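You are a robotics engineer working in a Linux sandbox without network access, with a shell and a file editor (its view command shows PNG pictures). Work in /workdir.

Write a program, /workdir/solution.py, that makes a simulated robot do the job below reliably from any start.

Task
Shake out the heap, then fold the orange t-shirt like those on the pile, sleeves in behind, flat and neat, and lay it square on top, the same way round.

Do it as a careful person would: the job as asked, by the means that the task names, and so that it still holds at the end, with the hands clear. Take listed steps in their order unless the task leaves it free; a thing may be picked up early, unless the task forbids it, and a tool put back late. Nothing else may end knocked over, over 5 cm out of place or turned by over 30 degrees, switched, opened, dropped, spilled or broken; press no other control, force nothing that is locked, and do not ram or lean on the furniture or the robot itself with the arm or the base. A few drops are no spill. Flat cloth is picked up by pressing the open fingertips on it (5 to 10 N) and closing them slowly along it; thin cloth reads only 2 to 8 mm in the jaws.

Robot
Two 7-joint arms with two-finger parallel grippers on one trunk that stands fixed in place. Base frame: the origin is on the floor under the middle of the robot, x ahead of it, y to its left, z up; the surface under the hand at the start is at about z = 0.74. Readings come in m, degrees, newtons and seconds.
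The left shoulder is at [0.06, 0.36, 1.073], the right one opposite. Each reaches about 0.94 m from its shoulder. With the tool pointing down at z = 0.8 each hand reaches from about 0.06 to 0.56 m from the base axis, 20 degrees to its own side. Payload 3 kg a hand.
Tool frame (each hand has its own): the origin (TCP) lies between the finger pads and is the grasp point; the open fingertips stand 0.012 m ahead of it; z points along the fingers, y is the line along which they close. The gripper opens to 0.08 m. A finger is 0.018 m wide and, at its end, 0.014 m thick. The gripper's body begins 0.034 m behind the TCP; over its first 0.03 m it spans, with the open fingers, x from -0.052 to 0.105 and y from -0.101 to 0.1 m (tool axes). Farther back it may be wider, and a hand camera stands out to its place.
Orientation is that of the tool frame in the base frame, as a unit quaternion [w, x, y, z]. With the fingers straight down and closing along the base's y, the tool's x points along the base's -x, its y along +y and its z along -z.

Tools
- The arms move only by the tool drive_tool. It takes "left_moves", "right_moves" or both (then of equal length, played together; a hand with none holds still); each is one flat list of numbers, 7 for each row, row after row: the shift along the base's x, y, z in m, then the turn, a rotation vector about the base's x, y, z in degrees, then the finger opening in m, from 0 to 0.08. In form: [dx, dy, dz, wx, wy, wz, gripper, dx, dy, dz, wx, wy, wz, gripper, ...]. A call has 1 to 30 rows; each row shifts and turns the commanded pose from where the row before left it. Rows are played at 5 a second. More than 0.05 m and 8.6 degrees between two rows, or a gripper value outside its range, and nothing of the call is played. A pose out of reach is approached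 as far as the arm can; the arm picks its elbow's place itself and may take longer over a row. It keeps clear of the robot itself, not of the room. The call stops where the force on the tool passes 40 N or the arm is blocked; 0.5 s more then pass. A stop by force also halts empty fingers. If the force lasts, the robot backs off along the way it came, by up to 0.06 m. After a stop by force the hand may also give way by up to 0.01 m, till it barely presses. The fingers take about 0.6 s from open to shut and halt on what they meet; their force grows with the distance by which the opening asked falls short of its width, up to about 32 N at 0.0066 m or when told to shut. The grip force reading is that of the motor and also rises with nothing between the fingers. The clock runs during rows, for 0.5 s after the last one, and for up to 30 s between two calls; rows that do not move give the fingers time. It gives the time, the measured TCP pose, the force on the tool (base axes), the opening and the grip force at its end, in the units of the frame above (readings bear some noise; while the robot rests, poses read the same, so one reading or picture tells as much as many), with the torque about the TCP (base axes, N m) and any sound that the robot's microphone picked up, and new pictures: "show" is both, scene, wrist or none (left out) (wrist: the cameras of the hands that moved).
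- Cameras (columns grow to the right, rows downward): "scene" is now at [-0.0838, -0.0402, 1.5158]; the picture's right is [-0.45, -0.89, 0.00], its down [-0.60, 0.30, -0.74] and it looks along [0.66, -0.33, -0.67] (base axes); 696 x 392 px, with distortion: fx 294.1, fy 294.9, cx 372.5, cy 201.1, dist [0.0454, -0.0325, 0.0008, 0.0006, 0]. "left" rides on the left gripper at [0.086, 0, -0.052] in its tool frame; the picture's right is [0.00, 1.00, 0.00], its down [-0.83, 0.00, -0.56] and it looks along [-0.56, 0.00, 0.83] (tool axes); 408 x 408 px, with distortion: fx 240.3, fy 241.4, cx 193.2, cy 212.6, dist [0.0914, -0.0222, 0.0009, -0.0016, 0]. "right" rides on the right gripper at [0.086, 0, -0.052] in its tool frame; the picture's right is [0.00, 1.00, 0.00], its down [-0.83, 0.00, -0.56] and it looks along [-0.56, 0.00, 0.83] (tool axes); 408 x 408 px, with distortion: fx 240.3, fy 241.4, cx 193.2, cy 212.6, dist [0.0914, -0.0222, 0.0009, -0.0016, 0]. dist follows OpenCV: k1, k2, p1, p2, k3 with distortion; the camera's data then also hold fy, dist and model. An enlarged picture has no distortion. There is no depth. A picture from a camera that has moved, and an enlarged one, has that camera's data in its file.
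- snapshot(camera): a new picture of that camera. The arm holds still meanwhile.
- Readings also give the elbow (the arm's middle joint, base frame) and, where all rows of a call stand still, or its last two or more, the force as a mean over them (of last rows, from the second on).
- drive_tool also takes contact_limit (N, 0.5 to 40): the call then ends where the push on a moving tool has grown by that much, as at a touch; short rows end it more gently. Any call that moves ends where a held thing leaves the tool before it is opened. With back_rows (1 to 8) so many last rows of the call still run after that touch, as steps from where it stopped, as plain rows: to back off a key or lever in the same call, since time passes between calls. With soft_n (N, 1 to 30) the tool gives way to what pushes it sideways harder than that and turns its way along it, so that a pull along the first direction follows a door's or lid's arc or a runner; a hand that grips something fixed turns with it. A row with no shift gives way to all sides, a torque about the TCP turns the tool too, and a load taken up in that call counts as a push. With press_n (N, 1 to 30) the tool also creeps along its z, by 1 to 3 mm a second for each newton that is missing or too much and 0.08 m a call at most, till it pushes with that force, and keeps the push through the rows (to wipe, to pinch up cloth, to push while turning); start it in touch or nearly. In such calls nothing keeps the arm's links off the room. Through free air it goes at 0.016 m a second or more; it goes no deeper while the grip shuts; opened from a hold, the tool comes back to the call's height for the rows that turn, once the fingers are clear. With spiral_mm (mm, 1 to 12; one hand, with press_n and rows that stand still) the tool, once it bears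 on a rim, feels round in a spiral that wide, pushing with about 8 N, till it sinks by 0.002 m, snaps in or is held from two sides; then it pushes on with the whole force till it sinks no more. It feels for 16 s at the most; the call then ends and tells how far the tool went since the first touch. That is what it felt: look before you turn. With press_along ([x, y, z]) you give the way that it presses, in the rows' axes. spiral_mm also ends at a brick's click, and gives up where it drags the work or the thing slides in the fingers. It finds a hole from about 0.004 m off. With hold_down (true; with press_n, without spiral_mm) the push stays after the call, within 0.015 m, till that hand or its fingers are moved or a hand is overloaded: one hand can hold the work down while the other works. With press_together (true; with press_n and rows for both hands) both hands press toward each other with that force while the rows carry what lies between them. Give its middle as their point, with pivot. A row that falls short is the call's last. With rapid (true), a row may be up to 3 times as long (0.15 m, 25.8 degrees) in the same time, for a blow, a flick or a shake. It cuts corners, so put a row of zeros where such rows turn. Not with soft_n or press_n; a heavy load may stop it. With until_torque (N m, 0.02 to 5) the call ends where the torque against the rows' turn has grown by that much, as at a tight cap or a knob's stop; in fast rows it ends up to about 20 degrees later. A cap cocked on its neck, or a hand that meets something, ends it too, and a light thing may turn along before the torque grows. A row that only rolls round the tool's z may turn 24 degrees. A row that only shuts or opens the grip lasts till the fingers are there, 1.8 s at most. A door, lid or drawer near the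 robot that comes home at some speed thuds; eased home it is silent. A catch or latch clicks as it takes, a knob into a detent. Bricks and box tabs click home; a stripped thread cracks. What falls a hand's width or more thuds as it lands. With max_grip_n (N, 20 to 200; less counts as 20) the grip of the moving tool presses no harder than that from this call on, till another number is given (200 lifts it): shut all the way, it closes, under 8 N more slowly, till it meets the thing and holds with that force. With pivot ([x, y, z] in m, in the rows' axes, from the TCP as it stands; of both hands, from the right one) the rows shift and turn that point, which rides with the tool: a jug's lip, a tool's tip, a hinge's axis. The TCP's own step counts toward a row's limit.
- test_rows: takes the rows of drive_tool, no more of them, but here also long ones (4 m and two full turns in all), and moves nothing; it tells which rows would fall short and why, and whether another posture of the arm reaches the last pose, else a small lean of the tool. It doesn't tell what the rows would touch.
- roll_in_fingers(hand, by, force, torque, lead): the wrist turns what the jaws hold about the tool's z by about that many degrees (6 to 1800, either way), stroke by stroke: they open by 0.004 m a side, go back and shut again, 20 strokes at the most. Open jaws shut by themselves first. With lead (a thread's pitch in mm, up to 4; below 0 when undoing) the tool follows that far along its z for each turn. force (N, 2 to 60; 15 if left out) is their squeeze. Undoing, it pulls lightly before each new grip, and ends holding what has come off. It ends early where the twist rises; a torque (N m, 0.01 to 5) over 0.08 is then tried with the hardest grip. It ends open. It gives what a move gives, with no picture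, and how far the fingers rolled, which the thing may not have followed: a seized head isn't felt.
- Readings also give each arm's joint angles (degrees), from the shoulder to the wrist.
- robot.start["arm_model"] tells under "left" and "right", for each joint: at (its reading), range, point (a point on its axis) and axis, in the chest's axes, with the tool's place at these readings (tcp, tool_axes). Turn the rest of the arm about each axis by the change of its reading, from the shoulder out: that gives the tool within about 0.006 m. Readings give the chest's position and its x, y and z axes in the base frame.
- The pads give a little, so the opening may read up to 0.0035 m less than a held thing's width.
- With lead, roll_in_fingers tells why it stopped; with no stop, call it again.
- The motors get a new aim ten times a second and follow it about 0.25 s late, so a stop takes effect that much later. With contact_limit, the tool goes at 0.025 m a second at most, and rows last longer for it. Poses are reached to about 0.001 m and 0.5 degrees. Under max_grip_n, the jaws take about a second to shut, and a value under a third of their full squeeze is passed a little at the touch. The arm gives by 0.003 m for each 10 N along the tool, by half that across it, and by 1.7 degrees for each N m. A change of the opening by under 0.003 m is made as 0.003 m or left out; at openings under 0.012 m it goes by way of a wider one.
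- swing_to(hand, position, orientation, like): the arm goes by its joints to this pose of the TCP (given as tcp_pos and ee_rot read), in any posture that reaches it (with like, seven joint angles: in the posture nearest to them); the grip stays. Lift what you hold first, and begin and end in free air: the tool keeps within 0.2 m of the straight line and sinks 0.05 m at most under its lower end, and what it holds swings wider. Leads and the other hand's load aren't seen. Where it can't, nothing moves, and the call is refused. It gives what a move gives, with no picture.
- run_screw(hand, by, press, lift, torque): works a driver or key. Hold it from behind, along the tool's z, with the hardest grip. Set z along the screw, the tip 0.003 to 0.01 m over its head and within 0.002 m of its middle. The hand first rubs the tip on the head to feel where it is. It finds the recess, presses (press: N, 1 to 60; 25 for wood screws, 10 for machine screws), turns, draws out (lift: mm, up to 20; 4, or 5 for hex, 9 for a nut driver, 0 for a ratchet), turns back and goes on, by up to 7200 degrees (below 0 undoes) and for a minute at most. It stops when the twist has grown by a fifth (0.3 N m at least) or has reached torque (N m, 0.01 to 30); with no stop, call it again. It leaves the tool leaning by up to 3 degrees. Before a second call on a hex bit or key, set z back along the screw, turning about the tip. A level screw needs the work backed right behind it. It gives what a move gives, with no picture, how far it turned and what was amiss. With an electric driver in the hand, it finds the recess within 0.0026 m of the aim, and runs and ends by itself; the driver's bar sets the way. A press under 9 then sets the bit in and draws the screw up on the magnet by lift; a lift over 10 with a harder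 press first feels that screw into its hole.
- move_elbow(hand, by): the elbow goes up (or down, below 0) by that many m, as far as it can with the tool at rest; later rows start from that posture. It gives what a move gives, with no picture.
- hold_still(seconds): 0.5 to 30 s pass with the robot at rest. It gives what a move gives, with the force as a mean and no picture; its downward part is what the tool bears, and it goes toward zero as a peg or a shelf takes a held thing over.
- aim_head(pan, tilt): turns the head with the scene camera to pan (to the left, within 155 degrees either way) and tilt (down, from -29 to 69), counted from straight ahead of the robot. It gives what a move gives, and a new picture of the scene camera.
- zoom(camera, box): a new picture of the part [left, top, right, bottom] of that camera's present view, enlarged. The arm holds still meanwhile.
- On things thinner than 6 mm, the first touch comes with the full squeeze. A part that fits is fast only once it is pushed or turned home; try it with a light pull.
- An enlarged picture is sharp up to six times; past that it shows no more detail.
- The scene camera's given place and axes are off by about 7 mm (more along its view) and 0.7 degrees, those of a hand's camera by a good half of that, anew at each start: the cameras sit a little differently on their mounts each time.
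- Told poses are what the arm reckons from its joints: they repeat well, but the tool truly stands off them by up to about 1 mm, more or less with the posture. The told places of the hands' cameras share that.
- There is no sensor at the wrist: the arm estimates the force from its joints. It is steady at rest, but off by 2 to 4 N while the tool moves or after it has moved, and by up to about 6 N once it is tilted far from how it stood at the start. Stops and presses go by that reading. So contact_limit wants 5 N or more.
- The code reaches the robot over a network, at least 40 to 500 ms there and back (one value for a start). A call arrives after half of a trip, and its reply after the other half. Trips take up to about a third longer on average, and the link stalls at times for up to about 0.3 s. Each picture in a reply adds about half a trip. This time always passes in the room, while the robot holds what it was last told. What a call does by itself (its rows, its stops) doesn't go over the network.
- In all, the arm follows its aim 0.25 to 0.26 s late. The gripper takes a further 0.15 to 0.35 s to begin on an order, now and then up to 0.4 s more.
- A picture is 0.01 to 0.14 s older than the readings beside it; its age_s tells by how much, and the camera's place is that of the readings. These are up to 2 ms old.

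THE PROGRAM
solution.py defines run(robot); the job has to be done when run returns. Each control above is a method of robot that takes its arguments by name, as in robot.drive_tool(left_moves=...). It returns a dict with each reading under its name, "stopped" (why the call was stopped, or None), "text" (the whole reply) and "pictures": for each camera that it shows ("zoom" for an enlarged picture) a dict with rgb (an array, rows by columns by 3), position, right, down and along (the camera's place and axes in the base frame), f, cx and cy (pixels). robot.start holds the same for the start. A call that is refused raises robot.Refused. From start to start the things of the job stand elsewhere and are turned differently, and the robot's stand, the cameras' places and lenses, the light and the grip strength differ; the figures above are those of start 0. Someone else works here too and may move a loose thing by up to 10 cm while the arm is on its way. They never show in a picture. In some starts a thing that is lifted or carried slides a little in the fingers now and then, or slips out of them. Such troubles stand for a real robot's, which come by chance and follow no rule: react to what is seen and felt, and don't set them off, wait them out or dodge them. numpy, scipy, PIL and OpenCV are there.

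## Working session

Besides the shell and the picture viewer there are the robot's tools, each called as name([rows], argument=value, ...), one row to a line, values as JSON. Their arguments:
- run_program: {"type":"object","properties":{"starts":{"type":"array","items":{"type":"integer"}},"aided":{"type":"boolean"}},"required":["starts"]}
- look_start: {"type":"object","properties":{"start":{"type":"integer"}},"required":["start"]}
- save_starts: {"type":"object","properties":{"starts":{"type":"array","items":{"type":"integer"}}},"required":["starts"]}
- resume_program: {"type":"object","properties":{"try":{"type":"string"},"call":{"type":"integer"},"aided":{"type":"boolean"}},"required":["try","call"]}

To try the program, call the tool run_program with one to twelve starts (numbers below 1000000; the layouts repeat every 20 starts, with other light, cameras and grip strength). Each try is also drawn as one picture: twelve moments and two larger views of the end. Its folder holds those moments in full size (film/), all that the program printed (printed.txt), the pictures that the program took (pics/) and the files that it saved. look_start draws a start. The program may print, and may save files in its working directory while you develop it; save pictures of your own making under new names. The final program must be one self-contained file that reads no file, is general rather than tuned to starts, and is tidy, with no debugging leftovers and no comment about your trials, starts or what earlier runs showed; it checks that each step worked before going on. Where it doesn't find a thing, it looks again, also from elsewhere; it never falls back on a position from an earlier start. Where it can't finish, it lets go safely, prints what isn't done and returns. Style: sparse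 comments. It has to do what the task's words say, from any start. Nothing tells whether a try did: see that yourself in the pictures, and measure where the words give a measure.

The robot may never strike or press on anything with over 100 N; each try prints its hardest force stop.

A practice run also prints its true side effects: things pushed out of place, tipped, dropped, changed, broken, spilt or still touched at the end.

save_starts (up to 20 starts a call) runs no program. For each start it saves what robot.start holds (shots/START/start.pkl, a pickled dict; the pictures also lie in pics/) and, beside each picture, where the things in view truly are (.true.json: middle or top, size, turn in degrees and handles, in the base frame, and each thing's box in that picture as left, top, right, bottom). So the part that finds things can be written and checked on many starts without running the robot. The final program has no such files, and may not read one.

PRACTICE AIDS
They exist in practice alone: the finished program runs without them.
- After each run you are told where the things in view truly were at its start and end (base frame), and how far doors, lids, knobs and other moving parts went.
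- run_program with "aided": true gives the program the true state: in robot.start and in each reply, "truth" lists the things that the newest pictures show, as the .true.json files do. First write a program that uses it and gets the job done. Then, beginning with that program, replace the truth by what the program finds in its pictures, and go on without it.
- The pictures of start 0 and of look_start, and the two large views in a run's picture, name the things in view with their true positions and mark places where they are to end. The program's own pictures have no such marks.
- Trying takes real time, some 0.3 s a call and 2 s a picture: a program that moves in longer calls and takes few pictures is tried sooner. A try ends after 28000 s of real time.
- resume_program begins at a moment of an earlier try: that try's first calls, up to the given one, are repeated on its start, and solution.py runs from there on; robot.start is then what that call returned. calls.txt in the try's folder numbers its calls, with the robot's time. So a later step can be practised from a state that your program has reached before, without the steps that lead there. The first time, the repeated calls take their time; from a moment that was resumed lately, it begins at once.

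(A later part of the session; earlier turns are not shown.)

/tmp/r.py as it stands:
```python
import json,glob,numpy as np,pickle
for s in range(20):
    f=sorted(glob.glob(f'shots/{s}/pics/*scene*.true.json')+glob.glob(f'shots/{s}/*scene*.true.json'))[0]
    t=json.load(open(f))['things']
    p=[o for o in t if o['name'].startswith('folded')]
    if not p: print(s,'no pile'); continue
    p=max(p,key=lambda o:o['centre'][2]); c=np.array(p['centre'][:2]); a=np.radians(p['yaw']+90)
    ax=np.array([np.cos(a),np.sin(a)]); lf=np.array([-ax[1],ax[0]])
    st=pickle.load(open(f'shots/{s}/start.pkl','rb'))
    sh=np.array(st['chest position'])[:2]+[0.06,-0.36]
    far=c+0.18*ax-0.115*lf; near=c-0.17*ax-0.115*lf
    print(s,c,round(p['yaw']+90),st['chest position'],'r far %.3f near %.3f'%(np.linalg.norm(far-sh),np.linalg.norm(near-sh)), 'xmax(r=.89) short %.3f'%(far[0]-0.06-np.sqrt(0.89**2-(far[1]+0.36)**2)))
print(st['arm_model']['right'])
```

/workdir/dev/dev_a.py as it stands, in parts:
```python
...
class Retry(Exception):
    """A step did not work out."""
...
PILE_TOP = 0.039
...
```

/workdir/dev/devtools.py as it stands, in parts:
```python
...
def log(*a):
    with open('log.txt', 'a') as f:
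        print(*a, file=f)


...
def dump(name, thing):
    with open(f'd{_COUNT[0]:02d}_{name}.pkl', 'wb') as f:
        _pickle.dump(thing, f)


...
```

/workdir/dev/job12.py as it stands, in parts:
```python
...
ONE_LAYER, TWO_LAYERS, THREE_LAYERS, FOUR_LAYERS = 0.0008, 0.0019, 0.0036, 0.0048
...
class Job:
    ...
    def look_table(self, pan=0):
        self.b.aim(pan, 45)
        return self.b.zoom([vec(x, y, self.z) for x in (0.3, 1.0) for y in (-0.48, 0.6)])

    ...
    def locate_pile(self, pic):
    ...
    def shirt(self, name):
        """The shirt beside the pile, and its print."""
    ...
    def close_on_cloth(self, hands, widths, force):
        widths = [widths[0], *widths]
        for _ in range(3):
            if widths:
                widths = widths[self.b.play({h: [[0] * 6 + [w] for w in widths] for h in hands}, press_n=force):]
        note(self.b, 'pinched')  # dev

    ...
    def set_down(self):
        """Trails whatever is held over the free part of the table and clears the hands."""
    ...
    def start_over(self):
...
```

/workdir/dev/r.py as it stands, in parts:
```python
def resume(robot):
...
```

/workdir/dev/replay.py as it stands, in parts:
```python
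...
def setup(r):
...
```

```bash
cd /workdir; sed -n 760,1062p solution.py
```

```text
            tail = self.shirt()[0] & ((self.xy - hand) @ TRAIL < -0.15) & (self.xy[..., 0] < hand[0])
            if (tail & self.top).sum() > 300:
                p, spin = self.corner('left', tail, lambda xy: np.linalg.norm(xy - hand, axis=1))
                self.take({'left': (p, spin)})
                return np.hypot(height, norm(p - hand))
            hand, height = hand + 0.06 * TRAIL, height - 0.1
        raise Retry('no end of the shirt lies on the table')

    def spread(self, span, x=0.6, y=-0.06, height=0.64):
        """Shakes the shirt between both hands and parts them until its upper edge is nearly straight."""
        b = self.b
        self.span = span
        self.carry(self.lifted(HANDS, 0.25), self.pair(x, y, height))
        b.aim(0, 28)
        sheet = Sheet(vec(x, y + 0.5, self.z + height + 0.06), -UP, vec(0, -1, 0), (0.7, 1.0), 0.002)
        for k in range(4):
            if k == 1:
                self.shake(HANDS)
            cloth = self.orange(*sheet.paint(b.zoom(sheet.point([[40, 0], [460, 0], [40, 350], [460, 350]]))))
            w = int(self.span * 0.3 / sheet.res)
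            sag = np.argmax(cloth[:, 250 - w:250 + w], 0).max() * sheet.res - 0.06
            if k and (sag < 0.03 or k == 3 or self.span >= 0.8):
                break
            if sag >= 0.03:
                self.span = min(0.8, np.hypot(self.span, 2.25 * sag) + 0.004)
                self.carry(self.pair(x, y, height), step=0.015)

    def lay(self, y, margin):
        """Drags the hanging shirt onto the table, until the hands are that far from its near edge."""
        x, far = self.edges[0] + margin, self.edges[0] + 0.43
        if self.b.pos('left')[2] < self.z + 0.3:
            self.carry(self.pair(0.55, y, 0.53))
        self.carry(self.pair(far, y, 0.53))
        self.carry(self.pair(far, y, 0.45), self.pair(x, y, 0.075), step=0.035)

    def lay_aside(self, y):
        self.lay(y, 0.07)
        self.let_go(HANDS)
        self.clear(HANDS)

    def open_collar(self, mask, dark, angle):
        """The shirt's frame if neckline and shoulders lie open and the shirt is turned about that way."""
        frame, _, misfit = find_collar(self.sheet, mask)
        if misfit > COLLAR_FIT or abs(wrap(frame.angle - angle)) > 25:
            return None
        self.face_up = np.sum(np.linalg.norm(frame.local(self.xy[dark]) - (0, BADGE_V), axis=1) < 0.06) > 250
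        return frame

    def shake_out(self):
        """Spreads the shirt by two opposite ends, and by others in turn until its collar lies open."""
        b = self.b
        self.take_heap()
        for _ in range(5):
            self.spread(self.take_tail())
            self.lay(self.pile_y + 0.23 - self.span / 2, 0.03)
            frame = self.open_collar(*self.shirt(), 135)
            if frame is not None:
                beyond = norm(frame.point(-SHOULDER[0], SHOULDER[1]) - b.shoulder['left'][:2]) - 0.785
                if beyond > 0.005:
                    self.carry({h: dict(p=b.pos(h) + min(beyond, 0.04) * vec(-1, 0.4, 0)) for h in HANDS}, step=0.02)
                self.let_go(HANDS, 0.06)
                return
            self.lay_aside(self.pile_y - 0.04 - self.span / 2)
            mask, dark = self.shirt()
            if self.open_collar(mask, dark, 225) is not None:
                return
            p, spin = self.corner('right', mask, lambda xy: xy[:, 0])
            b.swing('right', at(p - (0.03, 0.03), self.z + 0.15), spin)
            self.take({'right': (p, spin)})
        raise Retry('the shirt did not come open')

    # folding

    def take_shoulders(self):
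        b = self.b
        b.swing('right', vec(0.42, -0.55, self.z + 0.2), 0.0)
        frame, wider, misfit = find_collar(self.sheet, self.shirt()[0])
        if misfit > COLLAR_FIT:
            raise Retry('the shoulders do not lie flat')

        def shoulder(h, inward=0.0):
            return frame.point(-SIDE[h] * (SHOULDER[0] + min(wider, 0.01)), SHOULDER[1] + inward), frame.angle % 360 - 180 - SIDE[h] * 90

        self.span = 2 * SHOULDER[0]
        for h in HANDS if wrap(frame.angle - 180) > 0 else ['left']:
            p, spin = shoulder(h)
            b.swing(h, at(p + (-0.03, SIDE[h] * 0.05), self.z + 0.12), spin)
        missed = HANDS
        for inward, force, least in ((0.0, 7, TWO_LAYERS), (0.004, 9, TWO_LAYERS), (0.008, 10, TWO_LAYERS), (0.008, 10, ONE_LAYER)):
            missed = self.pinch({h: shoulder(h, inward) for h in missed}, 0.036 + inward, force=force, least=least)
            if not missed:
                return
        raise Retry('the pinch did not catch the shoulders')

    def check_face(self):
        """Holds the shirt up by the shoulders; if it shows its back, it is laid down face up to be taken anew."""
        x, y, height = 0.6, -0.06, 0.68
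        self.carry(self.lifted(HANDS, 0.2), self.pair(x, y, height))
        self.shake(HANDS)
        self.b.aim(0, 28)
        sheet = Sheet(vec(x, y + 0.15, self.z + height - 0.03), -UP, vec(0, -1, 0), (0.26, 0.3), 0.002)
        im, seen = sheet.paint(self.b.zoom(sheet.point([[0, 0], [150, 0], [0, 130], [150, 130]])))
        if ink(im, seen).sum() < 250:
            self.lay_aside(self.pile_y - 0.35)
            raise Retry('the shirt was held back to front')

    def lay_hem(self, y):
        """Drags the lower half onto the table, face down; returns the hem's x."""
        drop, goal = LENGTH - SHOULDER[1], self.edges[0] + 0.338
        shift, slant = -0.018, 0.0

        def line(x, height):
            poses = self.pair(x, y, height)
            for pose in poses.values():
                pose['p'][0] += slant * (pose['p'][1] - y + FOLD_U)
            return poses

        for leeway in (1.0, 1.0, 1.5):
            self.carry(self.lifted(HANDS, 0.2), self.pair(0.58, y, drop + 0.13))
            self.shake(HANDS)
            self.carry(line(0.785 - 0.34 * max(slant, 0), drop + 0.07))
            x = goal + shift
            self.carry(line(x - 0.085, drop - 0.035), line(x - 0.18, drop - 0.08), self.pair(goal - 0.34, y, 0.29), step=0.03)
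            mask, _ = self.shirt()
            hem = self.edge_at(mask, y - FOLD_U, max)
            skew = self.edge_at(mask, y + 0.1, max) - hem
            if abs(hem - goal - 0.003) < 0.019 * leeway and abs(skew) < 0.028 * leeway:
                return hem
            shift += np.clip(goal - hem, -0.04, 0.04)
            slant = np.clip(slant - 3.3 * skew, -0.2, 0.2)
        raise Retry('the hem did not come to lie straight')

    def halve(self):
        """Lays the upper half, face up and taut, on the lower one; returns the middle line's y and the hem's x."""
        b = self.b
        y = float(np.clip(self.pile_y - 0.235, -0.035, 0.01))
        hem, high = self.lay_hem(y), 0.125
        end = hem - LENGTH + HALF + np.sqrt((HALF - SHOULDER[1] - 0.018) ** 2 - (high - 0.027) ** 2) - 0.008
        self.carry(self.pair(end - 0.1, y, 0.2), self.pair(end, y, high), step=0.03)
        for _ in range(3):
            short = HALF - (LENGTH - 0.002 - hem + self.edge_at(self.shirt()[0], y - FOLD_U, min))
            if short < 0.005:
                break
            end += min(0.04, 1.8 * short)
            self.carry(self.pair(end, y, high), step=0.02)
        self.carry(self.pair(end, y, 0.03), self.pair(end + 0.02, y, 0.028), step=0.02)
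        for pull in (0.035, 0.045):
            mask, dark = self.shirt()
            frame = find_print(self.sheet, dark)
            if frame is None or frame.origin[0] - self.edge_at(mask, y - FOLD_U, min) > HALF - 0.008:
                break
            self.carry(self.pair(end + pull, y, 0.028), step=0.02)
        b.move({h: [dict(grip=0.035), {}, dict(p=b.pos(h) + vec(0.02, 0, 0.07))] for h in HANDS}, step=0.025)
        b.swing('left', vec(0.5, 0.55, self.z + 0.25), 0.0)
        b.swing('right', vec(0.4, -0.5, self.z + 0.14), 0.0)
        return y, hem

    def take_crest(self, y, hem):
        """Takes all layers at both ends of the line where the right side is to fold."""
        mask, dark = self.shirt()
        frame, fold = find_print(self.sheet, dark), self.edge_at(mask, y - FOLD_U, min)
        if frame is None:
            raise Retry('the print does not show after halving')
        badge, turn = frame.point(0, BADGE_V), wrap(frame.angle - 180)
        half, skew = badge[0] + BADGE_V - fold, self.edge_at(mask, y + 0.08, min) - fold
        if abs(half - HALF) > 0.025 or abs(skew) > 0.025 or abs(badge[1] - y) > 0.03 or abs(turn) > 10:
            raise Retry('the halves do not lie square')
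        slope = np.radians(turn - 2.5) / 2

        def crest(x):
            return vec(x, (y + badge[1] - 0.008) / 2 - FOLD_U + 0.002 + slope * (x - badge[0])), 0.0

        places = {'left': min(fold + HALF - 0.06, hem - 0.022), 'right': fold + 0.022}
        missed = HANDS
        for inward, width in ((0.0, 0.075), (0.01, 0.045), (0.02, 0.045)):
            missed = self.pinch({h: crest(places[h] - SIDE[h] * inward) for h in missed}, width, 0.014, 9, FOUR_LAYERS, {'right': vec(10, 0)})
            if not missed:
                return
        raise Retry('the pinch did not catch all layers')

    def hang(self):
        """Hangs the halved shirt taut by the crest, so that the right side falls behind, and finds the pile again."""
        b = self.b
        left, right = b.pos('left')[:2], b.pos('right')[:2]
        middle, self.span = (left + right) / 2, norm(left - right)
        self.carry(self.abreast(middle + (0, 0.03), 0.0, 0.15), self.abreast(middle + (0.04, 0.08), 0.0, 0.42, (-15, 15)), self.abreast(vec(0.6, -0.08), 40.0, 0.58))
        self.span += 0.016
        self.carry(self.abreast(vec(0.6, -0.08), 40.0, 0.58))
        self.shake(HANDS, 0.07)
        self.check_hold(['left'], THREE_LAYERS)
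        self.locate_pile(self.look_table())

    def drape(self):
        """Lays the left side on the pile, the front over it, and the right side under the front."""
        b, pile = self.b, self.pile

        def over(u, v, height, *more):
            return self.abreast(pile.point(u, v - 0.159 + self.span / 2), pile.angle, PILE_TOP + height, *more)

        turn = next(u for u in np.arange(0.17, -0.3, -0.005) if norm(over(u, 0.025, 0.27)['right']['p'] - b.shoulder['right']) < 0.925)
        lead = min(0.04, 0.17 - turn)
        self.carry(over(-0.23, 0.02, 0.57, (-25, 25)), over(-0.125, 0.04, 0.525, (-25, 35)))
        self.settle()
        self.on_pile = True
        self.carry(over(-0.035, 0.04, 0.455, (-25, 40)), over(min(0.075, turn), 0.025, 0.345, (-25, 55)),
                   over(turn, 0.025, 0.28, (-25, 65), lead), over(turn, 0.025, 0.235, (-25, 65), lead), step=0.025)
        self.carry(over(0.0, 0.012, 0.16, (-15, 45)), over(-0.12, 0.0, 0.035, (15, 30)), step=0.025)
        away = at(-pile.basis[0], 0)
        b.move({h: [dict(grip=0.035), {}, dict(p=b.pos(h) + 0.05 * away + 0.005 * UP), dict(p=b.pos(h) + 0.07 * away + 0.08 * UP)] for h in HANDS}, step=0.025)
        b.swing('right', self.berth('right'), 0.0)

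    def overhead(self, u, v):
        """A picture down on the pile from the left hand."""
        b, pile = self.b, self.pile
        b.swing('left', at(pile.point(u - 0.06, v), self.z + 0.41), pile.angle - 90, 22 * pile.basis[0])
        return b.snap('left')

    def pat(self, spots):
        b = self.b
        above = [at(self.pile.point(*s), self.z + 0.14) for s in spots]
        b.swing('left', above[0], 0.0)
        for p in above:
            b.move({'left': [dict(p=p, grip=0.03), dict(p=p - 0.053 * UP)]})
            b.play({'left': [[0] * 6 + [0.03]] * 9}, press_n=15)
            b.move({'left': [dict(p=p)]}, step=0.025)

    def flatten(self):
        """Presses down what stands up and returns what is amiss with the fold."""
        for left in (2, 1, 0):
            pics = [self.overhead(u, v) for u, v in ((-0.11, 0), (0, -0.12), (0.12, 0), (0, 0.1))]
            stack = Stack(self.pile, self.z + PILE_TOP, pics)
            bumps = stack.bumps()
            if stack.misplaced() or not bumps or not left:
                break
            self.pat(bumps)
        self.b.swing('left', vec(0.35, 0.8, self.z + 0.3), 0.0)
        return stack.misplaced() or stack.uneven()

    # recovery

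    def set_down(self):
        """Trails whatever is held over the free part of the table and clears the hands."""
        b = self.b
        held = [h for h in HANDS if b.holds(h)][:1]
        self.clear([h for h in ('right', 'left') if h not in held])
        for h in held:
            if not b.move({h: [self.lifted([h], 0.3)[h]]}):
                b.swing(h, at(self.spot + (0.08, 0), self.z + 0.45), -SIDE[h] * 45.0)
            height = max(self.dangle(h), 0.3) + 0.05
            self.on_pile = False
            corner = self.spot + 0.31 * TRAIL
            b.move({h: [dict(p=at(self.spot, self.z + min(height, 0.86)))]})
            self.settle()
            b.move({h: [dict(p=at(corner, self.z + height - 0.28)), dict(p=at(corner + (height - 0.34) * vec(-0.3, -0.1), self.z + 0.06))]}, step=0.035)
            self.clear([h])
            self.trailed = True

    def start_over(self):
        self.set_down()
        for u, v in ((0.08, 0.12), (0.04, 0.05), (0.0, -0.05)):
            if self.on_pile:
                p = self.pile.point(u, v)
                self.b.swing('left', at(p, self.z + 0.2), self.pile.angle - 90)
                self.pinch({'left': (p, self.pile.angle - 90)}, 0.06, PILE_TOP + 0.025)
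                self.set_down()
        self.on_pile = False
        self.locate_pile(self.look_table())

    def fold(self):
        self.shake_out()
        self.take_shoulders()
        if not self.face_up:
            self.check_face()
        self.take_crest(*self.halve())
        self.hang()
        self.drape()
        fault = self.flatten()
        if fault:
            raise Retry(fault)


def run(robot):
    job = Job(robot)
    if not job.survey():
        print('Not done: the pile of folded shirts was not found, so the shirt is left as it lay.')
        return
    placings = 0
    for attempt in range(ATTEMPTS):
        try:
            if attempt:
                job.start_over()
            job.fold()
            return
        except (Retry, robot.Refused) as error:
            fault = error
        placings += job.on_pile
        if placings == PLACINGS or job.b.state['time'] > PATIENCE:
            break
    try:
        job.set_down()
    except (Retry, robot.Refused):
        job.clear(HANDS)
    print(f'Not done: the shirt is not folded neatly on the pile ({fault}).')
```

```bash
cd /workdir; cat dev/mk.sh; echo ----; cat dev/final.py; echo ----; cat dev/e8.py; echo ----; cat dev/mkresume2.py; echo ----; cat dev/replay.py; echo ----; sed -n 60,125p runs/037_start507/calls.txt | cut -c1-170; ls dev/e15.py; cat dev/e15.py; cat dev/e14.py
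```

```text
#!/bin/bash
cd /workdir; cat dev/lib.py dev/shirt.py dev/stack.py dev/devtools.py "$@" > solution.py; python3 -m py_compile solution.py
----
# builds the tidy solution.py: final.py job.py
import re,sys
head='"""Shakes out the heaped t-shirt, folds it and lays it on the pile."""\n'
s=head+''.join(open('/workdir/dev/'+f).read() for f in ('lib.py','shirt.py','stack.py',sys.argv[1],'main.py'))
s=''.join(l for l in s.splitlines(True) if not l.rstrip().endswith('# dev'))
s=re.sub(r"self\.shirt\('\w+'\)","self.shirt()",s).replace('def shirt(self, name)','def shirt(self)')
s=s.replace('Refused as e:','Refused:').replace(', diff_step=None','')
open('/workdir/solution.py','w').write(s)
----


def report(job, pics, stack):
    b, pile = job.b, job.pile
    _COUNT[0] += 1
    dump('final', dict(pics=pics, z=job.z, pile=(pile.origin, pile.angle), truth=b.state.get('truth')))
    h = stack.height[stack.inner & stack.sure]
    log('STACK edges', np.round(stack.edges(), 3), 'print', np.median(stack.prints, 0).round(3).tolist() if stack.prints else None, 'h', np.percentile(h, [2, 50, 98]).round(3), 'bumps', len(stack.bumps()), stack.misplaced(), stack.uneven())


def finish(job):
    b, pile = job.b, job.pile
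    b.aim(30, 45)
    sheet = Sheet(at(pile.point(0.22, 0.26), job.z + 0.052), at(-pile.basis[1], 0), at(-pile.basis[0], 0), (0.52, 0.44), 0.001)
    im = sheet.paint(b.zoom(sheet.point([[0, 0], [440, 0], [0, 520], [440, 520]])))[0].copy()
    cv2.rectangle(im, (220 - 143, 260 - 186), (220 + 143, 260 + 186), (0, 255, 255), 1)
    save('final', im)
    if b.state.get('truth'):
        t = truth(b)
        log('RESULT', {k: pile.local(np.array(t[k])[..., :2]).round(3).tolist() for k in ('corners', 'own_corners', 'neck')}, 'top', round(t['top_z'] - 0.779, 3))


def attempts(job, first=0, count=5):
    import traceback
    placed = 0
    try:
        for attempt in range(first, count):
            try:
                if attempt:
                    job.start_over()
                job.fold()
                break
            except Retry as why:
                note(job.b, f'RETRY {why}')
                placed += job.on_pile
                if placed == 2:
                    break
        finish(job)
    except Exception:
        log(traceback.format_exc())


def run(robot):
    job = Job(robot)
    log('layout', layout(robot))
    job.survey()
    attempts(job)
----
import sys; sys.path.insert(0,'/workdir/dev')
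from replay import *
j=setup(sys.argv[1])
print(f'''

def resume(robot):
    job = Job(robot)
    job.b.errors = {{n: vec(*e) for n, e in {({n:e.round(5).tolist() for n,e in j.errors.items()})}.items()}}
    job.z, job.wood = {float(j.z)}, {float(j.wood)}
    job.sheet = table_sheet(job.z)
    job.xy = job.sheet.grid[..., :2]
    job.edges = vec(*{j.edges.tolist()})
    job.top = (job.xy > job.edges + 0.02).all(-1) & (job.xy[..., 0] < 1.0)
    job.pile = Frame(vec(*{j.pile.origin.tolist()}), {float(j.pile.angle)})
    job.pile_y = {float(j.pile_y)}
    job.spot = vec(*{j.spot.tolist()})
    job.pile_mask = np.zeros(job.top.shape, np.uint8)
    cv2.fillPoly(job.pile_mask, [np.int32({S.outline(j.pile_mask)[::12].astype(int).tolist()})], 1)
    job.pile_mask = job.pile_mask > 0
    return job
''')
----
# offline: replay.py run...  -> calibration, every stack inspection of the run, pictures in /tmp/rp
import sys,os,glob,json,re; sys.path.insert(0,'/workdir'); sys.path.insert(0,'/workdir/dev')
import numpy as np, cv2, importlib
S=importlib.import_module(os.environ.get('MOD','final_a'))
def load(f):
    d=json.load(open(f[:-4]+'.json')); d={k:(np.array(v) if isinstance(v,list) else v) for k,v in d.items()}
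    d['rgb']=cv2.imread(f)[...,::-1].copy(); return d
def setup(r):
    fs=sorted(glob.glob(r+'/pics/*.png'),key=lambda f:int(os.path.basename(f).split('_')[0]))
    hands=[f for f in fs if f.endswith(('left.png','right.png'))][:6]; zoom=[f for f in fs if 'zoom' in f]
    views=[(os.path.basename(f)[:-4].split('_')[1],load(f)) for f in hands]
    job=S.Job.__new__(S.Job); head=load(zoom[0])
    job.errors,job.z=S.calibrate(head,views,0.74); head=S.remounted(head,job.errors['scene'])
    job.sheet=S.table_sheet(job.z); job.xy=job.sheet.grid[...,:2]; im,seen=job.sheet.paint(head)
    job.edges=S.vec(*S.table_edges(job.sheet,im)); job.top=(job.xy>job.edges+0.02).all(-1)&(job.xy[...,0]<1.0)
    job.wood=np.median(S.redness(im)[seen&job.top&(im[...,0]<245)]); job.locate_pile(head)
    job.fs=fs; job.pic=lambda f:S.remounted(load(f),job.errors[{'zoom':'scene'}.get(os.path.basename(f)[:-4].split('_')[1],os.path.basename(f)[:-4].split('_')[1])])
    return job
if __name__=='__main__':
    os.makedirs('/tmp/rp',exist_ok=True)
    for r in sys.argv[1:]:
        job=setup(r); L=[f for f in job.fs if f.endswith('left.png')][3:]; n=r.split('/')[-1]
        print(n,'pile',job.pile.origin.round(3),round(job.pile.angle,1),'z',round(job.z,4))
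        for i in range(0,len(L)-3,4):
            pics=[job.pic(f) for f in L[i:i+4]]; st=S.Stack(job.pile,job.z+S.PILE_TOP,pics); h=st.height[st.inner&st.sure]
            print('  ',os.path.basename(L[i])[:3],'edges',np.round(st.edges(),3),'print',np.median(st.prints,0).round(3).tolist() if st.prints else None,'h',np.percentile(h,[2,50,98]).round(3),'bumps',len(st.bumps()),st.misplaced(),st.uneven())
            p=job.pile; sh=S.Sheet(S.at(p.point(0.22,0.26),job.z+0.056),S.at(-p.basis[1],0),S.at(-p.basis[0],0),(0.52,0.44),0.001)
            im=sh.paint(pics[1])[0].copy(); cv2.rectangle(im,(220-143,260-186),(220+143,260+186),(0,255,255),1)
            cv2.imwrite(f'/tmp/rp/{n}_{os.path.basename(L[i])[:3]}.png',im[...,::-1]); cv2.imwrite(f'/tmp/rp/{n}_last.png',im[...,::-1])
----
60 142.9 s drive_tool
61 146.1 s swing_to
62 149.0 s swing_to
63 149.6 s zoom
64 156.0 s drive_tool
65 165.8 s drive_tool
66 167.0 s drive_tool
67 171.3 s drive_tool
68 172.5 s drive_tool
69 174.7 s drive_tool
70 175.2 s zoom
71 178.4 s drive_tool
72 180.5 s hold_still
73 185.7 s drive_tool
74 189.7 s drive_tool
75 192.9 s drive_tool
76 195.9 s swing_to
77 199.4 s swing_to
78 199.9 s snapshot
79 202.5 s swing_to
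80 202.9 s snapshot
81 205.3 s swing_to
82 205.8 s snapshot
83 208.1 s swing_to
84 208.6 s snapshot
85 214.0 s swing_to
86 216.1 s drive_tool
87 217.2 s swing_to
88 219.3 s drive_tool
89 221.9 s swing_to
90 224.5 s swing_to
91 226.3 s drive_tool
92 229.1 s drive_tool
93 230.7 s drive_tool
94 232.5 s drive_tool
95 233.6 s swing_to
96 235.9 s drive_tool
97 238.6 s swing_to
98 241.8 s swing_to
99 243.6 s drive_tool
100 246.4 s drive_tool
101 248.1 s drive_tool
102 249.7 s drive_tool
103 250.9 s swing_to
104 252.4 s drive_tool
105 255.7 s swing_to
106 258.2 s swing_to
107 260.0 s drive_tool
108 264.8 s drive_tool
109 267.4 s drive_tool
110 268.9 s drive_tool
111 270.1 s swing_to
112 271.8 s drive_tool
113 274.4 s swing_to
114 274.9 s zoom
115 275.6 s zoom
116 277.6 s aim_head
117 278.3 s zoom
118 280.6 s aim_head
119 281.3 s zoom
120 283.1 s drive_tool
121 284.4 s swing_to
122 286.0 s drive_tool
123 287.1 s swing_to
124 288.9 s aim_head
125 289.6 s zoom
dev/e15.py


def gauge(job, y, hem, name):
    mask, dark = job.shirt(name)
    frame, fold = find_print(job.sheet, dark), job.edge_at(mask, y - FOLD_U, min)
    if frame is None:
        log(name, 'no print', fold)
        return
    badge = frame.point(0, BADGE_V)
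    log(name, 'fold', round(fold, 3), 'half', round(badge[0] + BADGE_V - fold, 3), 'by hem', round(0.683 - hem + fold, 3), 'badge', badge.round(3), 'turn', round(wrap(frame.angle - 180), 1))


def run(robot):
    import traceback
    job = resume(robot)
    b = job.b
    b.aim(0, 45)
    try:
        y, hem = float(np.clip(job.pile_y - 0.235, -0.035, 0.01)), HEM
        job.span = 2 * SHOULDER[0]
        end = (b.pos('left')[0] + b.pos('right')[0]) / 2
        gauge(job, y, hem, 'high')
        job.carry(job.pair(end, y, 0.03), job.pair(end + 0.02, y, 0.028), step=0.02)
        gauge(job, y, hem, 'low20')
        for more in (0.03, 0.04):
            job.carry(job.pair(end + more, y, 0.028), step=0.02)
            gauge(job, y, hem, f'low{int(more * 1000)}')
        b.move({h: [dict(grip=0.035), {}, dict(p=b.pos(h) + vec(0.02, 0, 0.07))] for h in HANDS}, step=0.025)
        b.swing('left', vec(0.5, 0.55, job.z + 0.25), 0.0)
        b.swing('right', vec(0.4, -0.5, job.z + 0.14), 0.0)
        job.take_crest(y, hem)
        job.hang()
        job.drape()
        pics = [job.overhead(u, v) for u, v in ((-0.11, 0), (0, -0.12), (0.12, 0), (0, 0.1))]
        report(job, pics, Stack(job.pile, job.z + PILE_TOP, pics))
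        b.swing('left', vec(0.35, 0.8, job.z + 0.3), 0.0)
        finish(job)
    except Exception:
        log(traceback.format_exc())


HEM = 0.704


def lay_variant(job, name, vs=(0.04, 0.04, 0.025, 0.025, 0.025, 0.012), rise=(0,) * 6, spin=0.0, hs=(0.525, 0.455, 0.345, 0.28, 0.235, 0.16), leads=(0, 0, 0, 0, 0, 0), rt=(35, 40, 55, 65, 65, 45)):
    b, pile = job.b, job.pile

    def over(u, v, height, tilts, lead=0.0, up=0.0, spin=0.0):
        poses = job.abreast(pile.point(u, v - 0.159 + job.span / 2), pile.angle, PILE_TOP + height, tilts, lead)
        poses['right']['p'][2] += up
        poses['right']['spin'] += spin
        return poses

    turn = next(u for u in np.arange(0.17, -0.3, -0.005) if norm(over(u, 0.025, 0.27, (0, 0))['right']['p'] - b.shoulder['right']) < 0.925)
    lead = min(0.04, 0.17 - turn)
    us = (-0.125, -0.035, min(0.075, turn), turn, turn, 0.0)
    lt = (-25,) * 5 + (-15,)
    path = [over(u, v, h, (l, r), le + extra, up, spin) for u, v, h, l, r, le, extra, up in zip(us, vs, hs, lt, rt, (0, 0, 0, lead, lead, 0), leads, rise)]
    job.carry(over(-0.125, vs[0], 0.56, (-25, rt[0]), 0, 0, spin))
    job.shake(HANDS, 0.04)
    job.carry(path[0])
    job.settle()
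    job.carry(*path[1:5], step=0.025)
    job.carry(path[5], over(-0.12, 0.0, 0.035, (15, 30)), step=0.025)
    b.aim(30, 45)
    sheet = Sheet(at(pile.point(0.22, 0.26), job.z + 0.056), at(-pile.basis[1], 0), at(-pile.basis[0], 0), (0.52, 0.44), 0.001)
    im = sheet.paint(b.zoom(sheet.point([[0, 0], [440, 0], [0, 520], [440, 520]])))[0].copy()
    cv2.rectangle(im, (220 - 143, 260 - 186), (220 + 143, 260 + 186), (0, 255, 255), 1)
    save(name, im)
    note(b, name)
    t = truth(b)
    log('   ', name, 'turn', round(turn, 3), {k: pile.local(np.array(t[k])[..., :2]).round(3).tolist() for k in ('corners', 'neck')}, 'top', round(t['top_z'] - 0.779, 3))
    job.carry(over(0.0, 0.012, 0.25, (-15, 45)), over(0.0, 0.02, 0.45, (-25, 40)), over(-0.08, 0.03, 0.56, (-25, 35)), step=0.04)


def run(robot):
    import traceback
    job = resume(robot)
    b = job.b
    b.aim(0, 45)
    try:
        job.take_crest(float(np.clip(job.pile_y - 0.235, -0.035, 0.01)), HEM)
        job.hang()
        for name, how in VARIANTS:
            lay_variant(job, name, **how)
    except Exception:
        log(traceback.format_exc())


HEM = 0.704
VARIANTS = [
    ('base', {}),
    ('constv', dict(vs=(0.012,) * 6)),
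    ('rise', dict(rise=(0, 0, 0.01, 0.02, 0.045, 0.04))),
    ('spin30', dict(spin=30.0)),
    ('farward', dict(vs=(0.015, 0.015, 0.03, 0.045, 0.045, 0.025))),
    ('lead', dict(leads=(0, 0, 0, 0.01, 0.02, 0.05))),
    ('base2', {}),
]
```

```bash
cd /workdir; grep -n "def start_over" -A 14 dev/job12.py; grep -n "def close_on_cloth" -A 28 dev/job12.py; grep -n "def hang" -A 16 dev/job12.py; grep -n "def shirt" -A 14 dev/job12.py; grep -n "0.206" dev/*.py | grep -v final_; ls /tmp/rp | head -30; ls runs/037_start507/pics | head -80
```

```text
493:    def start_over(self):
494-        self.set_down()
495-        for u, v in ((0.08, 0.12), (0.04, 0.05), (0.0, -0.05)):
496-            if self.on_pile:
497-                p = self.pile.point(u, v)
498-                self.b.swing('left', at(p, self.z + 0.2), self.pile.angle - 90)
499-                self.pinch({'left': (p, self.pile.angle - 90)}, 0.06, PILE_TOP + 0.025)
500-                self.set_down()
501-        self.on_pile = False
502-        self.locate_pile(self.look_table())
503-
504-    def fold(self):
505-        self.shake_out()
506-        self.take_shoulders()
507-        if not self.face_up:
104:    def close_on_cloth(self, hands, widths, force):
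105-        widths = [widths[0], *widths]
106-        for _ in range(3):
107-            if widths:
108-                widths = widths[self.b.play({h: [[0] * 6 + [w] for w in widths] for h in hands}, press_n=force):]
109-        note(self.b, 'pinched')  # dev
110-
111-    def pinch(self, targets, width=0.05, above=0.008, force=7, least=ONE_LAYER, tilts=None):
112-        """Presses the open fingertips on the cloth and closes them; returns the hands that caught too little."""
113-        b = self.b
114-        there = b.move({h: [dict(p=at(p, self.z + above + np.clip(b.pos(h)[2] - self.z, 0.06, 0.13)), spin=spin, tilt=(tilts or {}).get(h, LEVEL), grip=width),
115-                            dict(p=at(p, self.z + TIP + above))] for h, (p, spin) in targets.items()})
116-        if not there and max(norm(b.pos(h)[:2] - p) for h, (p, _) in targets.items()) > 0.012:
117-            raise Retry('a hand did not get to the cloth')
118-        self.close_on_cloth(targets, np.linspace(width, 0, 6), force)
119-        for _ in range(3):
120-            thin = [h for h in targets if b.holds(h) and not b.holds(h, least)]
121-            if thin:
122-                b.play({h: [[0] * 6 + [NARROW]] * 3 for h in thin})
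123-                self.close_on_cloth(thin, np.linspace(NARROW, 0, 4), force + 2)
124-        missed = [h for h in targets if not b.holds(h, least)]
125-        b.move({h: [dict(grip=width), {}, dict(p=b.pos(h) + 0.04 * UP)] if h in missed else [dict(p=b.pos(h) + 0.012 * UP)] for h in targets})
126-        return missed
127-
128-    def take(self, targets, **how):
129-        if self.pinch(targets, **how):
130-            raise Retry('the pinch caught nothing')
131-
132-    def let_go(self, hands, opening=0.05):
410:    def hang(self):
411-        """Hangs the halved shirt taut by the crest, so that the right side falls behind, and finds the pile again."""
412-        b = self.b
413-        left, right = b.pos('left')[:2], b.pos('right')[:2]
414-        middle, self.span = (left + right) / 2, norm(left - right)
415-        self.carry(self.abreast(middle + (0, 0.03), 0.0, 0.15), self.abreast(middle + (0.04, 0.08), 0.0, 0.42, (-15, 15)), self.abreast(vec(0.6, -0.08), 40.0, 0.58))
416-        self.span += 0.016
417-        self.carry(self.abreast(vec(0.6, -0.08), 40.0, 0.58))
418-        self.shake(HANDS, 0.07)
419-        self.check_hold(['left'], THREE_LAYERS)
420-        self.locate_pile(self.look_table())
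421-        b.aim(0, 30)  # dev
422-        sheet = Sheet(at(vec(0.6, -0.08) + 0.3 * toward(40), self.z + 0.63), -UP, at(-toward(40), 0), (0.6, 0.6), 0.0015)  # dev
423-        save('face', sheet.paint(b.zoom(sheet.point([[0, 0], [400, 0], [0, 400], [400, 400]])))[0])  # dev
424-        note(b, 'face')  # dev
425-
426-    def drape(self):
67:    def shirt(self, name):
68-        """The shirt beside the pile, and its print."""
69-        for pan in (0, -25, 25):
70-            pic = self.look_table(pan)
71-            im, seen = self.sheet.paint(pic)
72-            found = blobs(fill(self.orange(im, seen) & ~self.pile_mask), 1000)
73-            save(name, im)  # dev
74-            note(self.b, name)  # dev
75-            dump(name, dict(pic=pic, wood=self.wood, z=self.z, pile=self.pile_mask))  # dev
76-            if found:
77-                return found[0], ink(im, found[0])
78-        raise Retry('the shirt is not in sight')
79-
80-    def edge_at(self, mask, y, end):
81-        """x of the near (end = min) or far (max) edge of the shirt on the line y."""
dev/dev_a.py:539:        if (self.edges() > vec(0.165, 0.206, 0.163, 0.203)).any():
dev/stack.py:49:        if (self.edges() > vec(0.165, 0.206, 0.163, 0.203)).any():
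023_start100_100.png
023_start100_289.png
023_start100_314.png
023_start100_327.png
023_start100_last.png
023_start121_092.png
023_start121_120.png
023_start121_133.png
023_start121_last.png
023_start142_088.png
023_start142_112.png
023_start142_126.png
023_start142_last.png
023_start184_096.png
023_start184_117.png
023_start184_134.png
023_start184_last.png
023_start205_092.png
023_start205_120.png
023_start205_147.png
023_start205_last.png
023_start226_094.png
023_start226_599.png
023_start226_624.png
023_start226_649.png
023_start226_last.png
023_start247_089.png
023_start247_117.png
023_start247_last.png
023_start268_091.png
000_left.json
000_left.png
000_right.json
000_right.png
000_scene.json
000_scene.png
002_left.json
002_left.png
003_right.json
003_right.png
006_left.json
006_left.png
007_right.json
007_right.png
010_scene.json
010_scene.png
011_zoom.json
011_zoom.png
012_zoom.json
012_zoom.png
015_right.json
015_right.png
023_scene.json
023_scene.png
025_scene.json
025_scene.png
027_scene.json
027_scene.png
028_zoom.json
028_zoom.png
036_scene.json
036_scene.png
037_zoom.json
037_zoom.png
041_zoom.json
041_zoom.png
043_zoom.json
043_zoom.png
045_zoom.json
045_zoom.png
049_scene.json
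049_scene.png
050_zoom.json
050_zoom.png
054_zoom.json
054_zoom.png
067_zoom.json
067_zoom.png
069_zoom.json
069_zoom.png
072_zoom.json
072_zoom.png
074_zoom.json
074_zoom.png
080_zoom.json
080_zoom.png
090_zoom.json
090_zoom.png
100_left.json
100_left.png
102_left.json
102_left.png
104_left.json
104_left.png
107_left.json
107_left.png
142_zoom.json
142_zoom.png
143_zoom.json
143_zoom.png
144_scene.json
144_scene.png
145_zoom.json
145_zoom.png
146_scene.json
146_scene.png
147_zoom.json
147_zoom.png
152_scene.json
152_scene.png
```

```bash
cd /workdir; cp dev/job12.py dev/job13.py; python3 - <<'E'
p='/workdir/dev/job13.py'
s=open(p).read()
s=s.replace("least=ONE_LAYER, tilts=None):\n        \"\"\"Presses","least=ONE_LAYER, tilts=None, dwell=0):\n        \"\"\"Presses")
s=s.replace("self.close_on_cloth(targets, np.linspace(width, 0, 6), force)","self.close_on_cloth(targets, [width] * dwell + list(np.linspace(width, 0, 6)), force)")
s=s.replace("0.06, PILE_TOP + 0.025)","0.06, PILE_TOP + 0.022, dwell=9)")
s=s.replace("        raise Retry('the shirt is not in sight')","        self.on_pile = True\n        raise Retry('the shirt is not in sight beside the pile')")
open(p,'w').write(s)
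E
diff dev/job12.py dev/job13.py
MOD=final_d python3 dev/mkresume2.py runs/037_start507 > dev/r.py
cat > dev/e16.py <<'E'


def run(robot):
    import traceback
    job = resume(robot)
    b = job.b
    try:
        job.on_pile = True
        job.start_over()
        mask, dark = job.shirt('after')
        log('area', mask.sum() * job.sheet.res ** 2, 'on_pile', job.on_pile, 'pile', job.pile.origin, job.pile.angle)
    except Exception:
        log(traceback.format_exc())
E
bash dev/mk.sh dev/job13.py dev/e8.py dev/r.py dev/e16.py; grep -n "def note" -A 12 dev/devtools.py
cat > /tmp/hangdump.py <<'E'
import sys,os,re,pickle; sys.path.insert(0,'/workdir/dev')
from replay import *
os.makedirs('/tmp/hg',exist_ok=True)
for r in sys.argv[1:]:
    job=setup(r); n=r.split('/')[-1]
    L=[int(os.path.basename(f).split('_')[0]) for f in job.fs if f.endswith('left.png')][3:]
    Z=[f for f in job.fs if f.endswith('zoom.png')]
    seen=set()
    for i in L[::4]:
        prev=[f for f in Z if int(os.path.basename(f).split('_')[0])<i]
        f=prev[-1]
        if 'aid' in n: continue
        if f in seen: continue
        seen.add(f)
        pickle.dump(dict(pic=job.pic(f),prev=job.pic(prev[-2]),z=job.z,wood=job.wood,pile=(job.pile.origin,job.pile.angle)),open(f'/tmp/hg/{n}_{os.path.basename(f)[:3]}.pkl','wb'))
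E
(ls -d runs/037_* runs/030_* | MOD=final_d OMP_NUM_THREADS=1 xargs -P 4 -n 1 python3 /tmp/hangdump.py > /tmp/hangdump.log 2>&1 &)
```

```text
78c78,79
<         raise Retry('the shirt is not in sight')
---
>         self.on_pile = True
>         raise Retry('the shirt is not in sight beside the pile')
111c112
<     def pinch(self, targets, width=0.05, above=0.008, force=7, least=ONE_LAYER, tilts=None):
---
>     def pinch(self, targets, width=0.05, above=0.008, force=7, least=ONE_LAYER, tilts=None, dwell=0):
118c119
<         self.close_on_cloth(targets, np.linspace(width, 0, 6), force)
---
>         self.close_on_cloth(targets, [width] * dwell + list(np.linspace(width, 0, 6)), force)
499c500
<                 self.pinch({'left': (p, self.pile.angle - 90)}, 0.06, PILE_TOP + 0.025)
---
>                 self.pinch({'left': (p, self.pile.angle - 90)}, 0.06, PILE_TOP + 0.022, dwell=9)
10:def note(b, name):
11-    s = b.state
12-    t = [o for o in s.get('truth', []) if o['name'] == 'orange t-shirt']
13-    log(f"[{s['time']}] {name}: " + ' '.join(f"{h[0]} {b.pos(h).round(3).tolist()} o={s[h + '_opening']}" for h in HANDS))
14-    log('      joints', [round(v) for v in s['left_joint angles']], [round(v) for v in s['right_joint angles']], 'force', s['left_force'], s['right_force'])
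15-    if t:
16-        log('      truth', t[0]['own_corners'], 'neck', t[0]['neck'], 'open', t[0]['lies_open'], 'top', t[0]['top_z'])
17-
18-
19-def truth(b):
20-    return [o for o in b.state['truth'] if o['name'] == 'orange t-shirt'][0]
21-
22-
```

```bash
cd /workdir; python3 - <<'E'
p='/workdir/dev/job13.py'
s=open(p).read()
s=s.replace("        self.on_pile = True\n        raise Retry('the shirt is not in sight beside the pile')","        raise Retry('the shirt is not in sight beside the pile')")
s=s.replace("""                self.set_down()
        self.on_pile = False
        self.locate_pile(self.look_table())
""","""                self.set_down()
        if self.on_pile:
            self.shirt('left')
        self.on_pile = False
        self.locate_pile(self.look_table())
""")
open(p,'w').write(s)
E
diff dev/job12.py dev/job13.py; bash dev/mk.sh dev/job13.py dev/e8.py dev/r.py dev/e16.py
```

```text
78c78
<         raise Retry('the shirt is not in sight')
---
>         raise Retry('the shirt is not in sight beside the pile')
111c111
<     def pinch(self, targets, width=0.05, above=0.008, force=7, least=ONE_LAYER, tilts=None):
---
>     def pinch(self, targets, width=0.05, above=0.008, force=7, least=ONE_LAYER, tilts=None, dwell=0):
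118c118
<         self.close_on_cloth(targets, np.linspace(width, 0, 6), force)
---
>         self.close_on_cloth(targets, [width] * dwell + list(np.linspace(width, 0, 6)), force)
499c499
<                 self.pinch({'left': (p, self.pile.angle - 90)}, 0.06, PILE_TOP + 0.025)
---
>                 self.pinch({'left': (p, self.pile.angle - 90)}, 0.06, PILE_TOP + 0.022, dwell=9)
500a501,502
>         if self.on_pile:
>             self.shirt('left')
```

resume_program(try="037_start507", call=85)

```text
start 507: the program ran to its end; ended at 276 s after 24 calls; force stops 0; side effects: none; picture: runs/038_start507/film.png
truly, at the start (base frame, m): orange t-shirt middle [0.648, -0.213, 0.784], its own corners (two of the hem, then the upper outer ends) [[0.742, -0.205, 0.743], [0.638, -0.231, 0.742], [0.729, -0.088, 0.752], [0.717, -0.272, 0.741]], the middle of its top edge [0.539, -0.181, 0.744], 12% lying open; folded orange t-shirt middle [0.588, 0.334, 0.769], turned -86.0 degrees; folded orange t-shirt middle [0.603, 0.343, 0.749], turned -89.0 degrees
truly, at the end (base frame, m): orange t-shirt middle [0.617, -0.238, 0.766], its own corners (two of the hem, then the upper outer ends) [[0.453, -0.11, 0.748], [0.47, -0.069, 0.754], [0.752, -0.278, 0.745], [0.594, -0.18, 0.782]], the middle of its top edge [0.602, -0.271, 0.81], 21% lying open; folded orange t-shirt middle [0.588, 0.334, 0.769], turned -86.0 degrees; folded orange t-shirt middle [0.603, 0.343, 0.749], turned -89.0 degrees
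```

```bash
cd /workdir; cat runs/038_start507/printed.txt | grep -v joints | cut -c1-220; tail -30 runs/038_start507/calls.txt; cat /tmp/hangdump.log; ls /tmp/hg
```

```text
80 202.9 s snapshot
81 205.3 s swing_to
82 205.8 s snapshot
83 208.1 s swing_to
84 208.6 s snapshot
85 214.0 s swing_to
86 216.1 s drive_tool
87 217.3 s swing_to
88 219.4 s drive_tool
89 221.9 s swing_to
90 224.5 s swing_to
91 226.4 s drive_tool
92 237.5 s drive_tool
93 239.7 s drive_tool
94 241.2 s drive_tool
95 242.6 s swing_to
96 244.5 s drive_tool
97 249.1 s drive_tool
98 251.8 s drive_tool
99 253.5 s aim_head
100 255.7 s hold_still
101 256.2 s snapshot
102 258.3 s drive_tool
103 260.3 s hold_still
104 266.2 s drive_tool
105 268.4 s drive_tool
106 272.1 s swing_to
107 274.0 s aim_head
108 274.8 s zoom
109 275.5 s zoom
030_start400_082.pkl
030_start401_081.pkl
030_start402_093.pkl
030_start403_085.pkl
030_start404_085.pkl
030_start405_093.pkl
030_start406_084.pkl
030_start407_082.pkl
030_start409_081.pkl
030_start410_081.pkl
030_start411_080.pkl
037_start507_090.pkl
037_start508_089.pkl
037_start510_079.pkl
037_start511_256.pkl
037_start512_089.pkl
037_start513_086.pkl
037_start514_085.pkl
037_start515_088.pkl
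037_start516_230.pkl
037_start517_089.pkl
037_start518_088.pkl
037_start519_385.pkl
```

View /workdir/runs/038_start507/film.png

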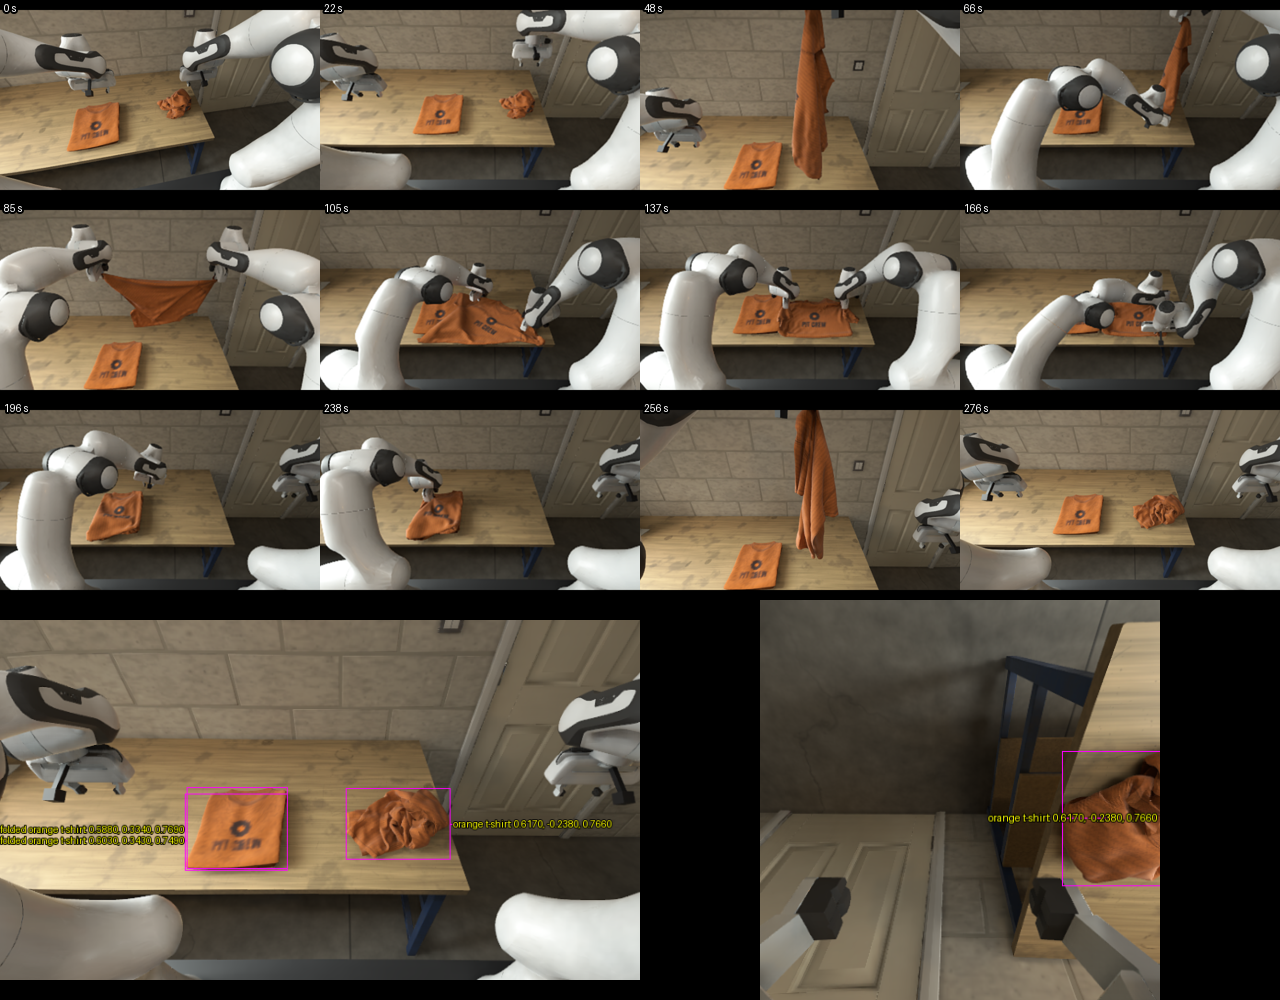

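```bash
cd /workdir; sed -i 's/vec(0.165, 0.206, 0.163, 0.203)/vec(0.165, 0.202, 0.163, 0.203)/' dev/stack.py
bash dev/mk.sh dev/job13.py dev/e8.py; timeout 120 python3 dev/fakerun.py 2>&1 | tail -5 | cut -c1-200
python3 dev/final.py job13.py; cp solution.py dev/final_e.py; python3 -m py_compile solution.py; diff dev/final_d.py dev/final_e.py; python3 -m pyflakes solution.py 2>/dev/null; grep -n "log(\|note(\|save(\|dump(\|truth\|open(" solution.py
```

```text
the print does not show on top
133.0
178.8 True
the shirt was held back to front
233.4
533c533
<         if (self.edges() > vec(0.165, 0.206, 0.163, 0.203)).any():
---
>         if (self.edges() > vec(0.165, 0.202, 0.163, 0.203)).any():
622c622
<         raise Retry('the shirt is not in sight')
---
>         raise Retry('the shirt is not in sight beside the pile')
654c654
<     def pinch(self, targets, width=0.05, above=0.008, force=7, least=ONE_LAYER, tilts=None):
---
>     def pinch(self, targets, width=0.05, above=0.008, force=7, least=ONE_LAYER, tilts=None, dwell=0):
661c661
<         self.close_on_cloth(targets, np.linspace(width, 0, 6), force)
---
>         self.close_on_cloth(targets, [width] * dwell + list(np.linspace(width, 0, 6)), force)
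1023c1023
<                 self.pinch({'left': (p, self.pile.angle - 90)}, 0.06, PILE_TOP + 0.025)
---
>                 self.pinch({'left': (p, self.pile.angle - 90)}, 0.06, PILE_TOP + 0.022, dwell=9)
1024a1025,1026
>         if self.on_pile:
>             self.shirt()
112:    return np.log((im[..., 0] + 4) / (im[..., 1] + 4))
117:    return np.log((im[..., 0] + 4) / (im[..., 2] + 4))
161:    grey = np.log(im.astype(np.float32).sum(-1) + 10)
480:    shade = cv2.GaussianBlur(np.log(im[..., :2].sum(-1) + 10.0), (0, 0), 1) + yellowness(im)
511:            grey = np.log(im.astype(np.float32).sum(-1) + 10)
```

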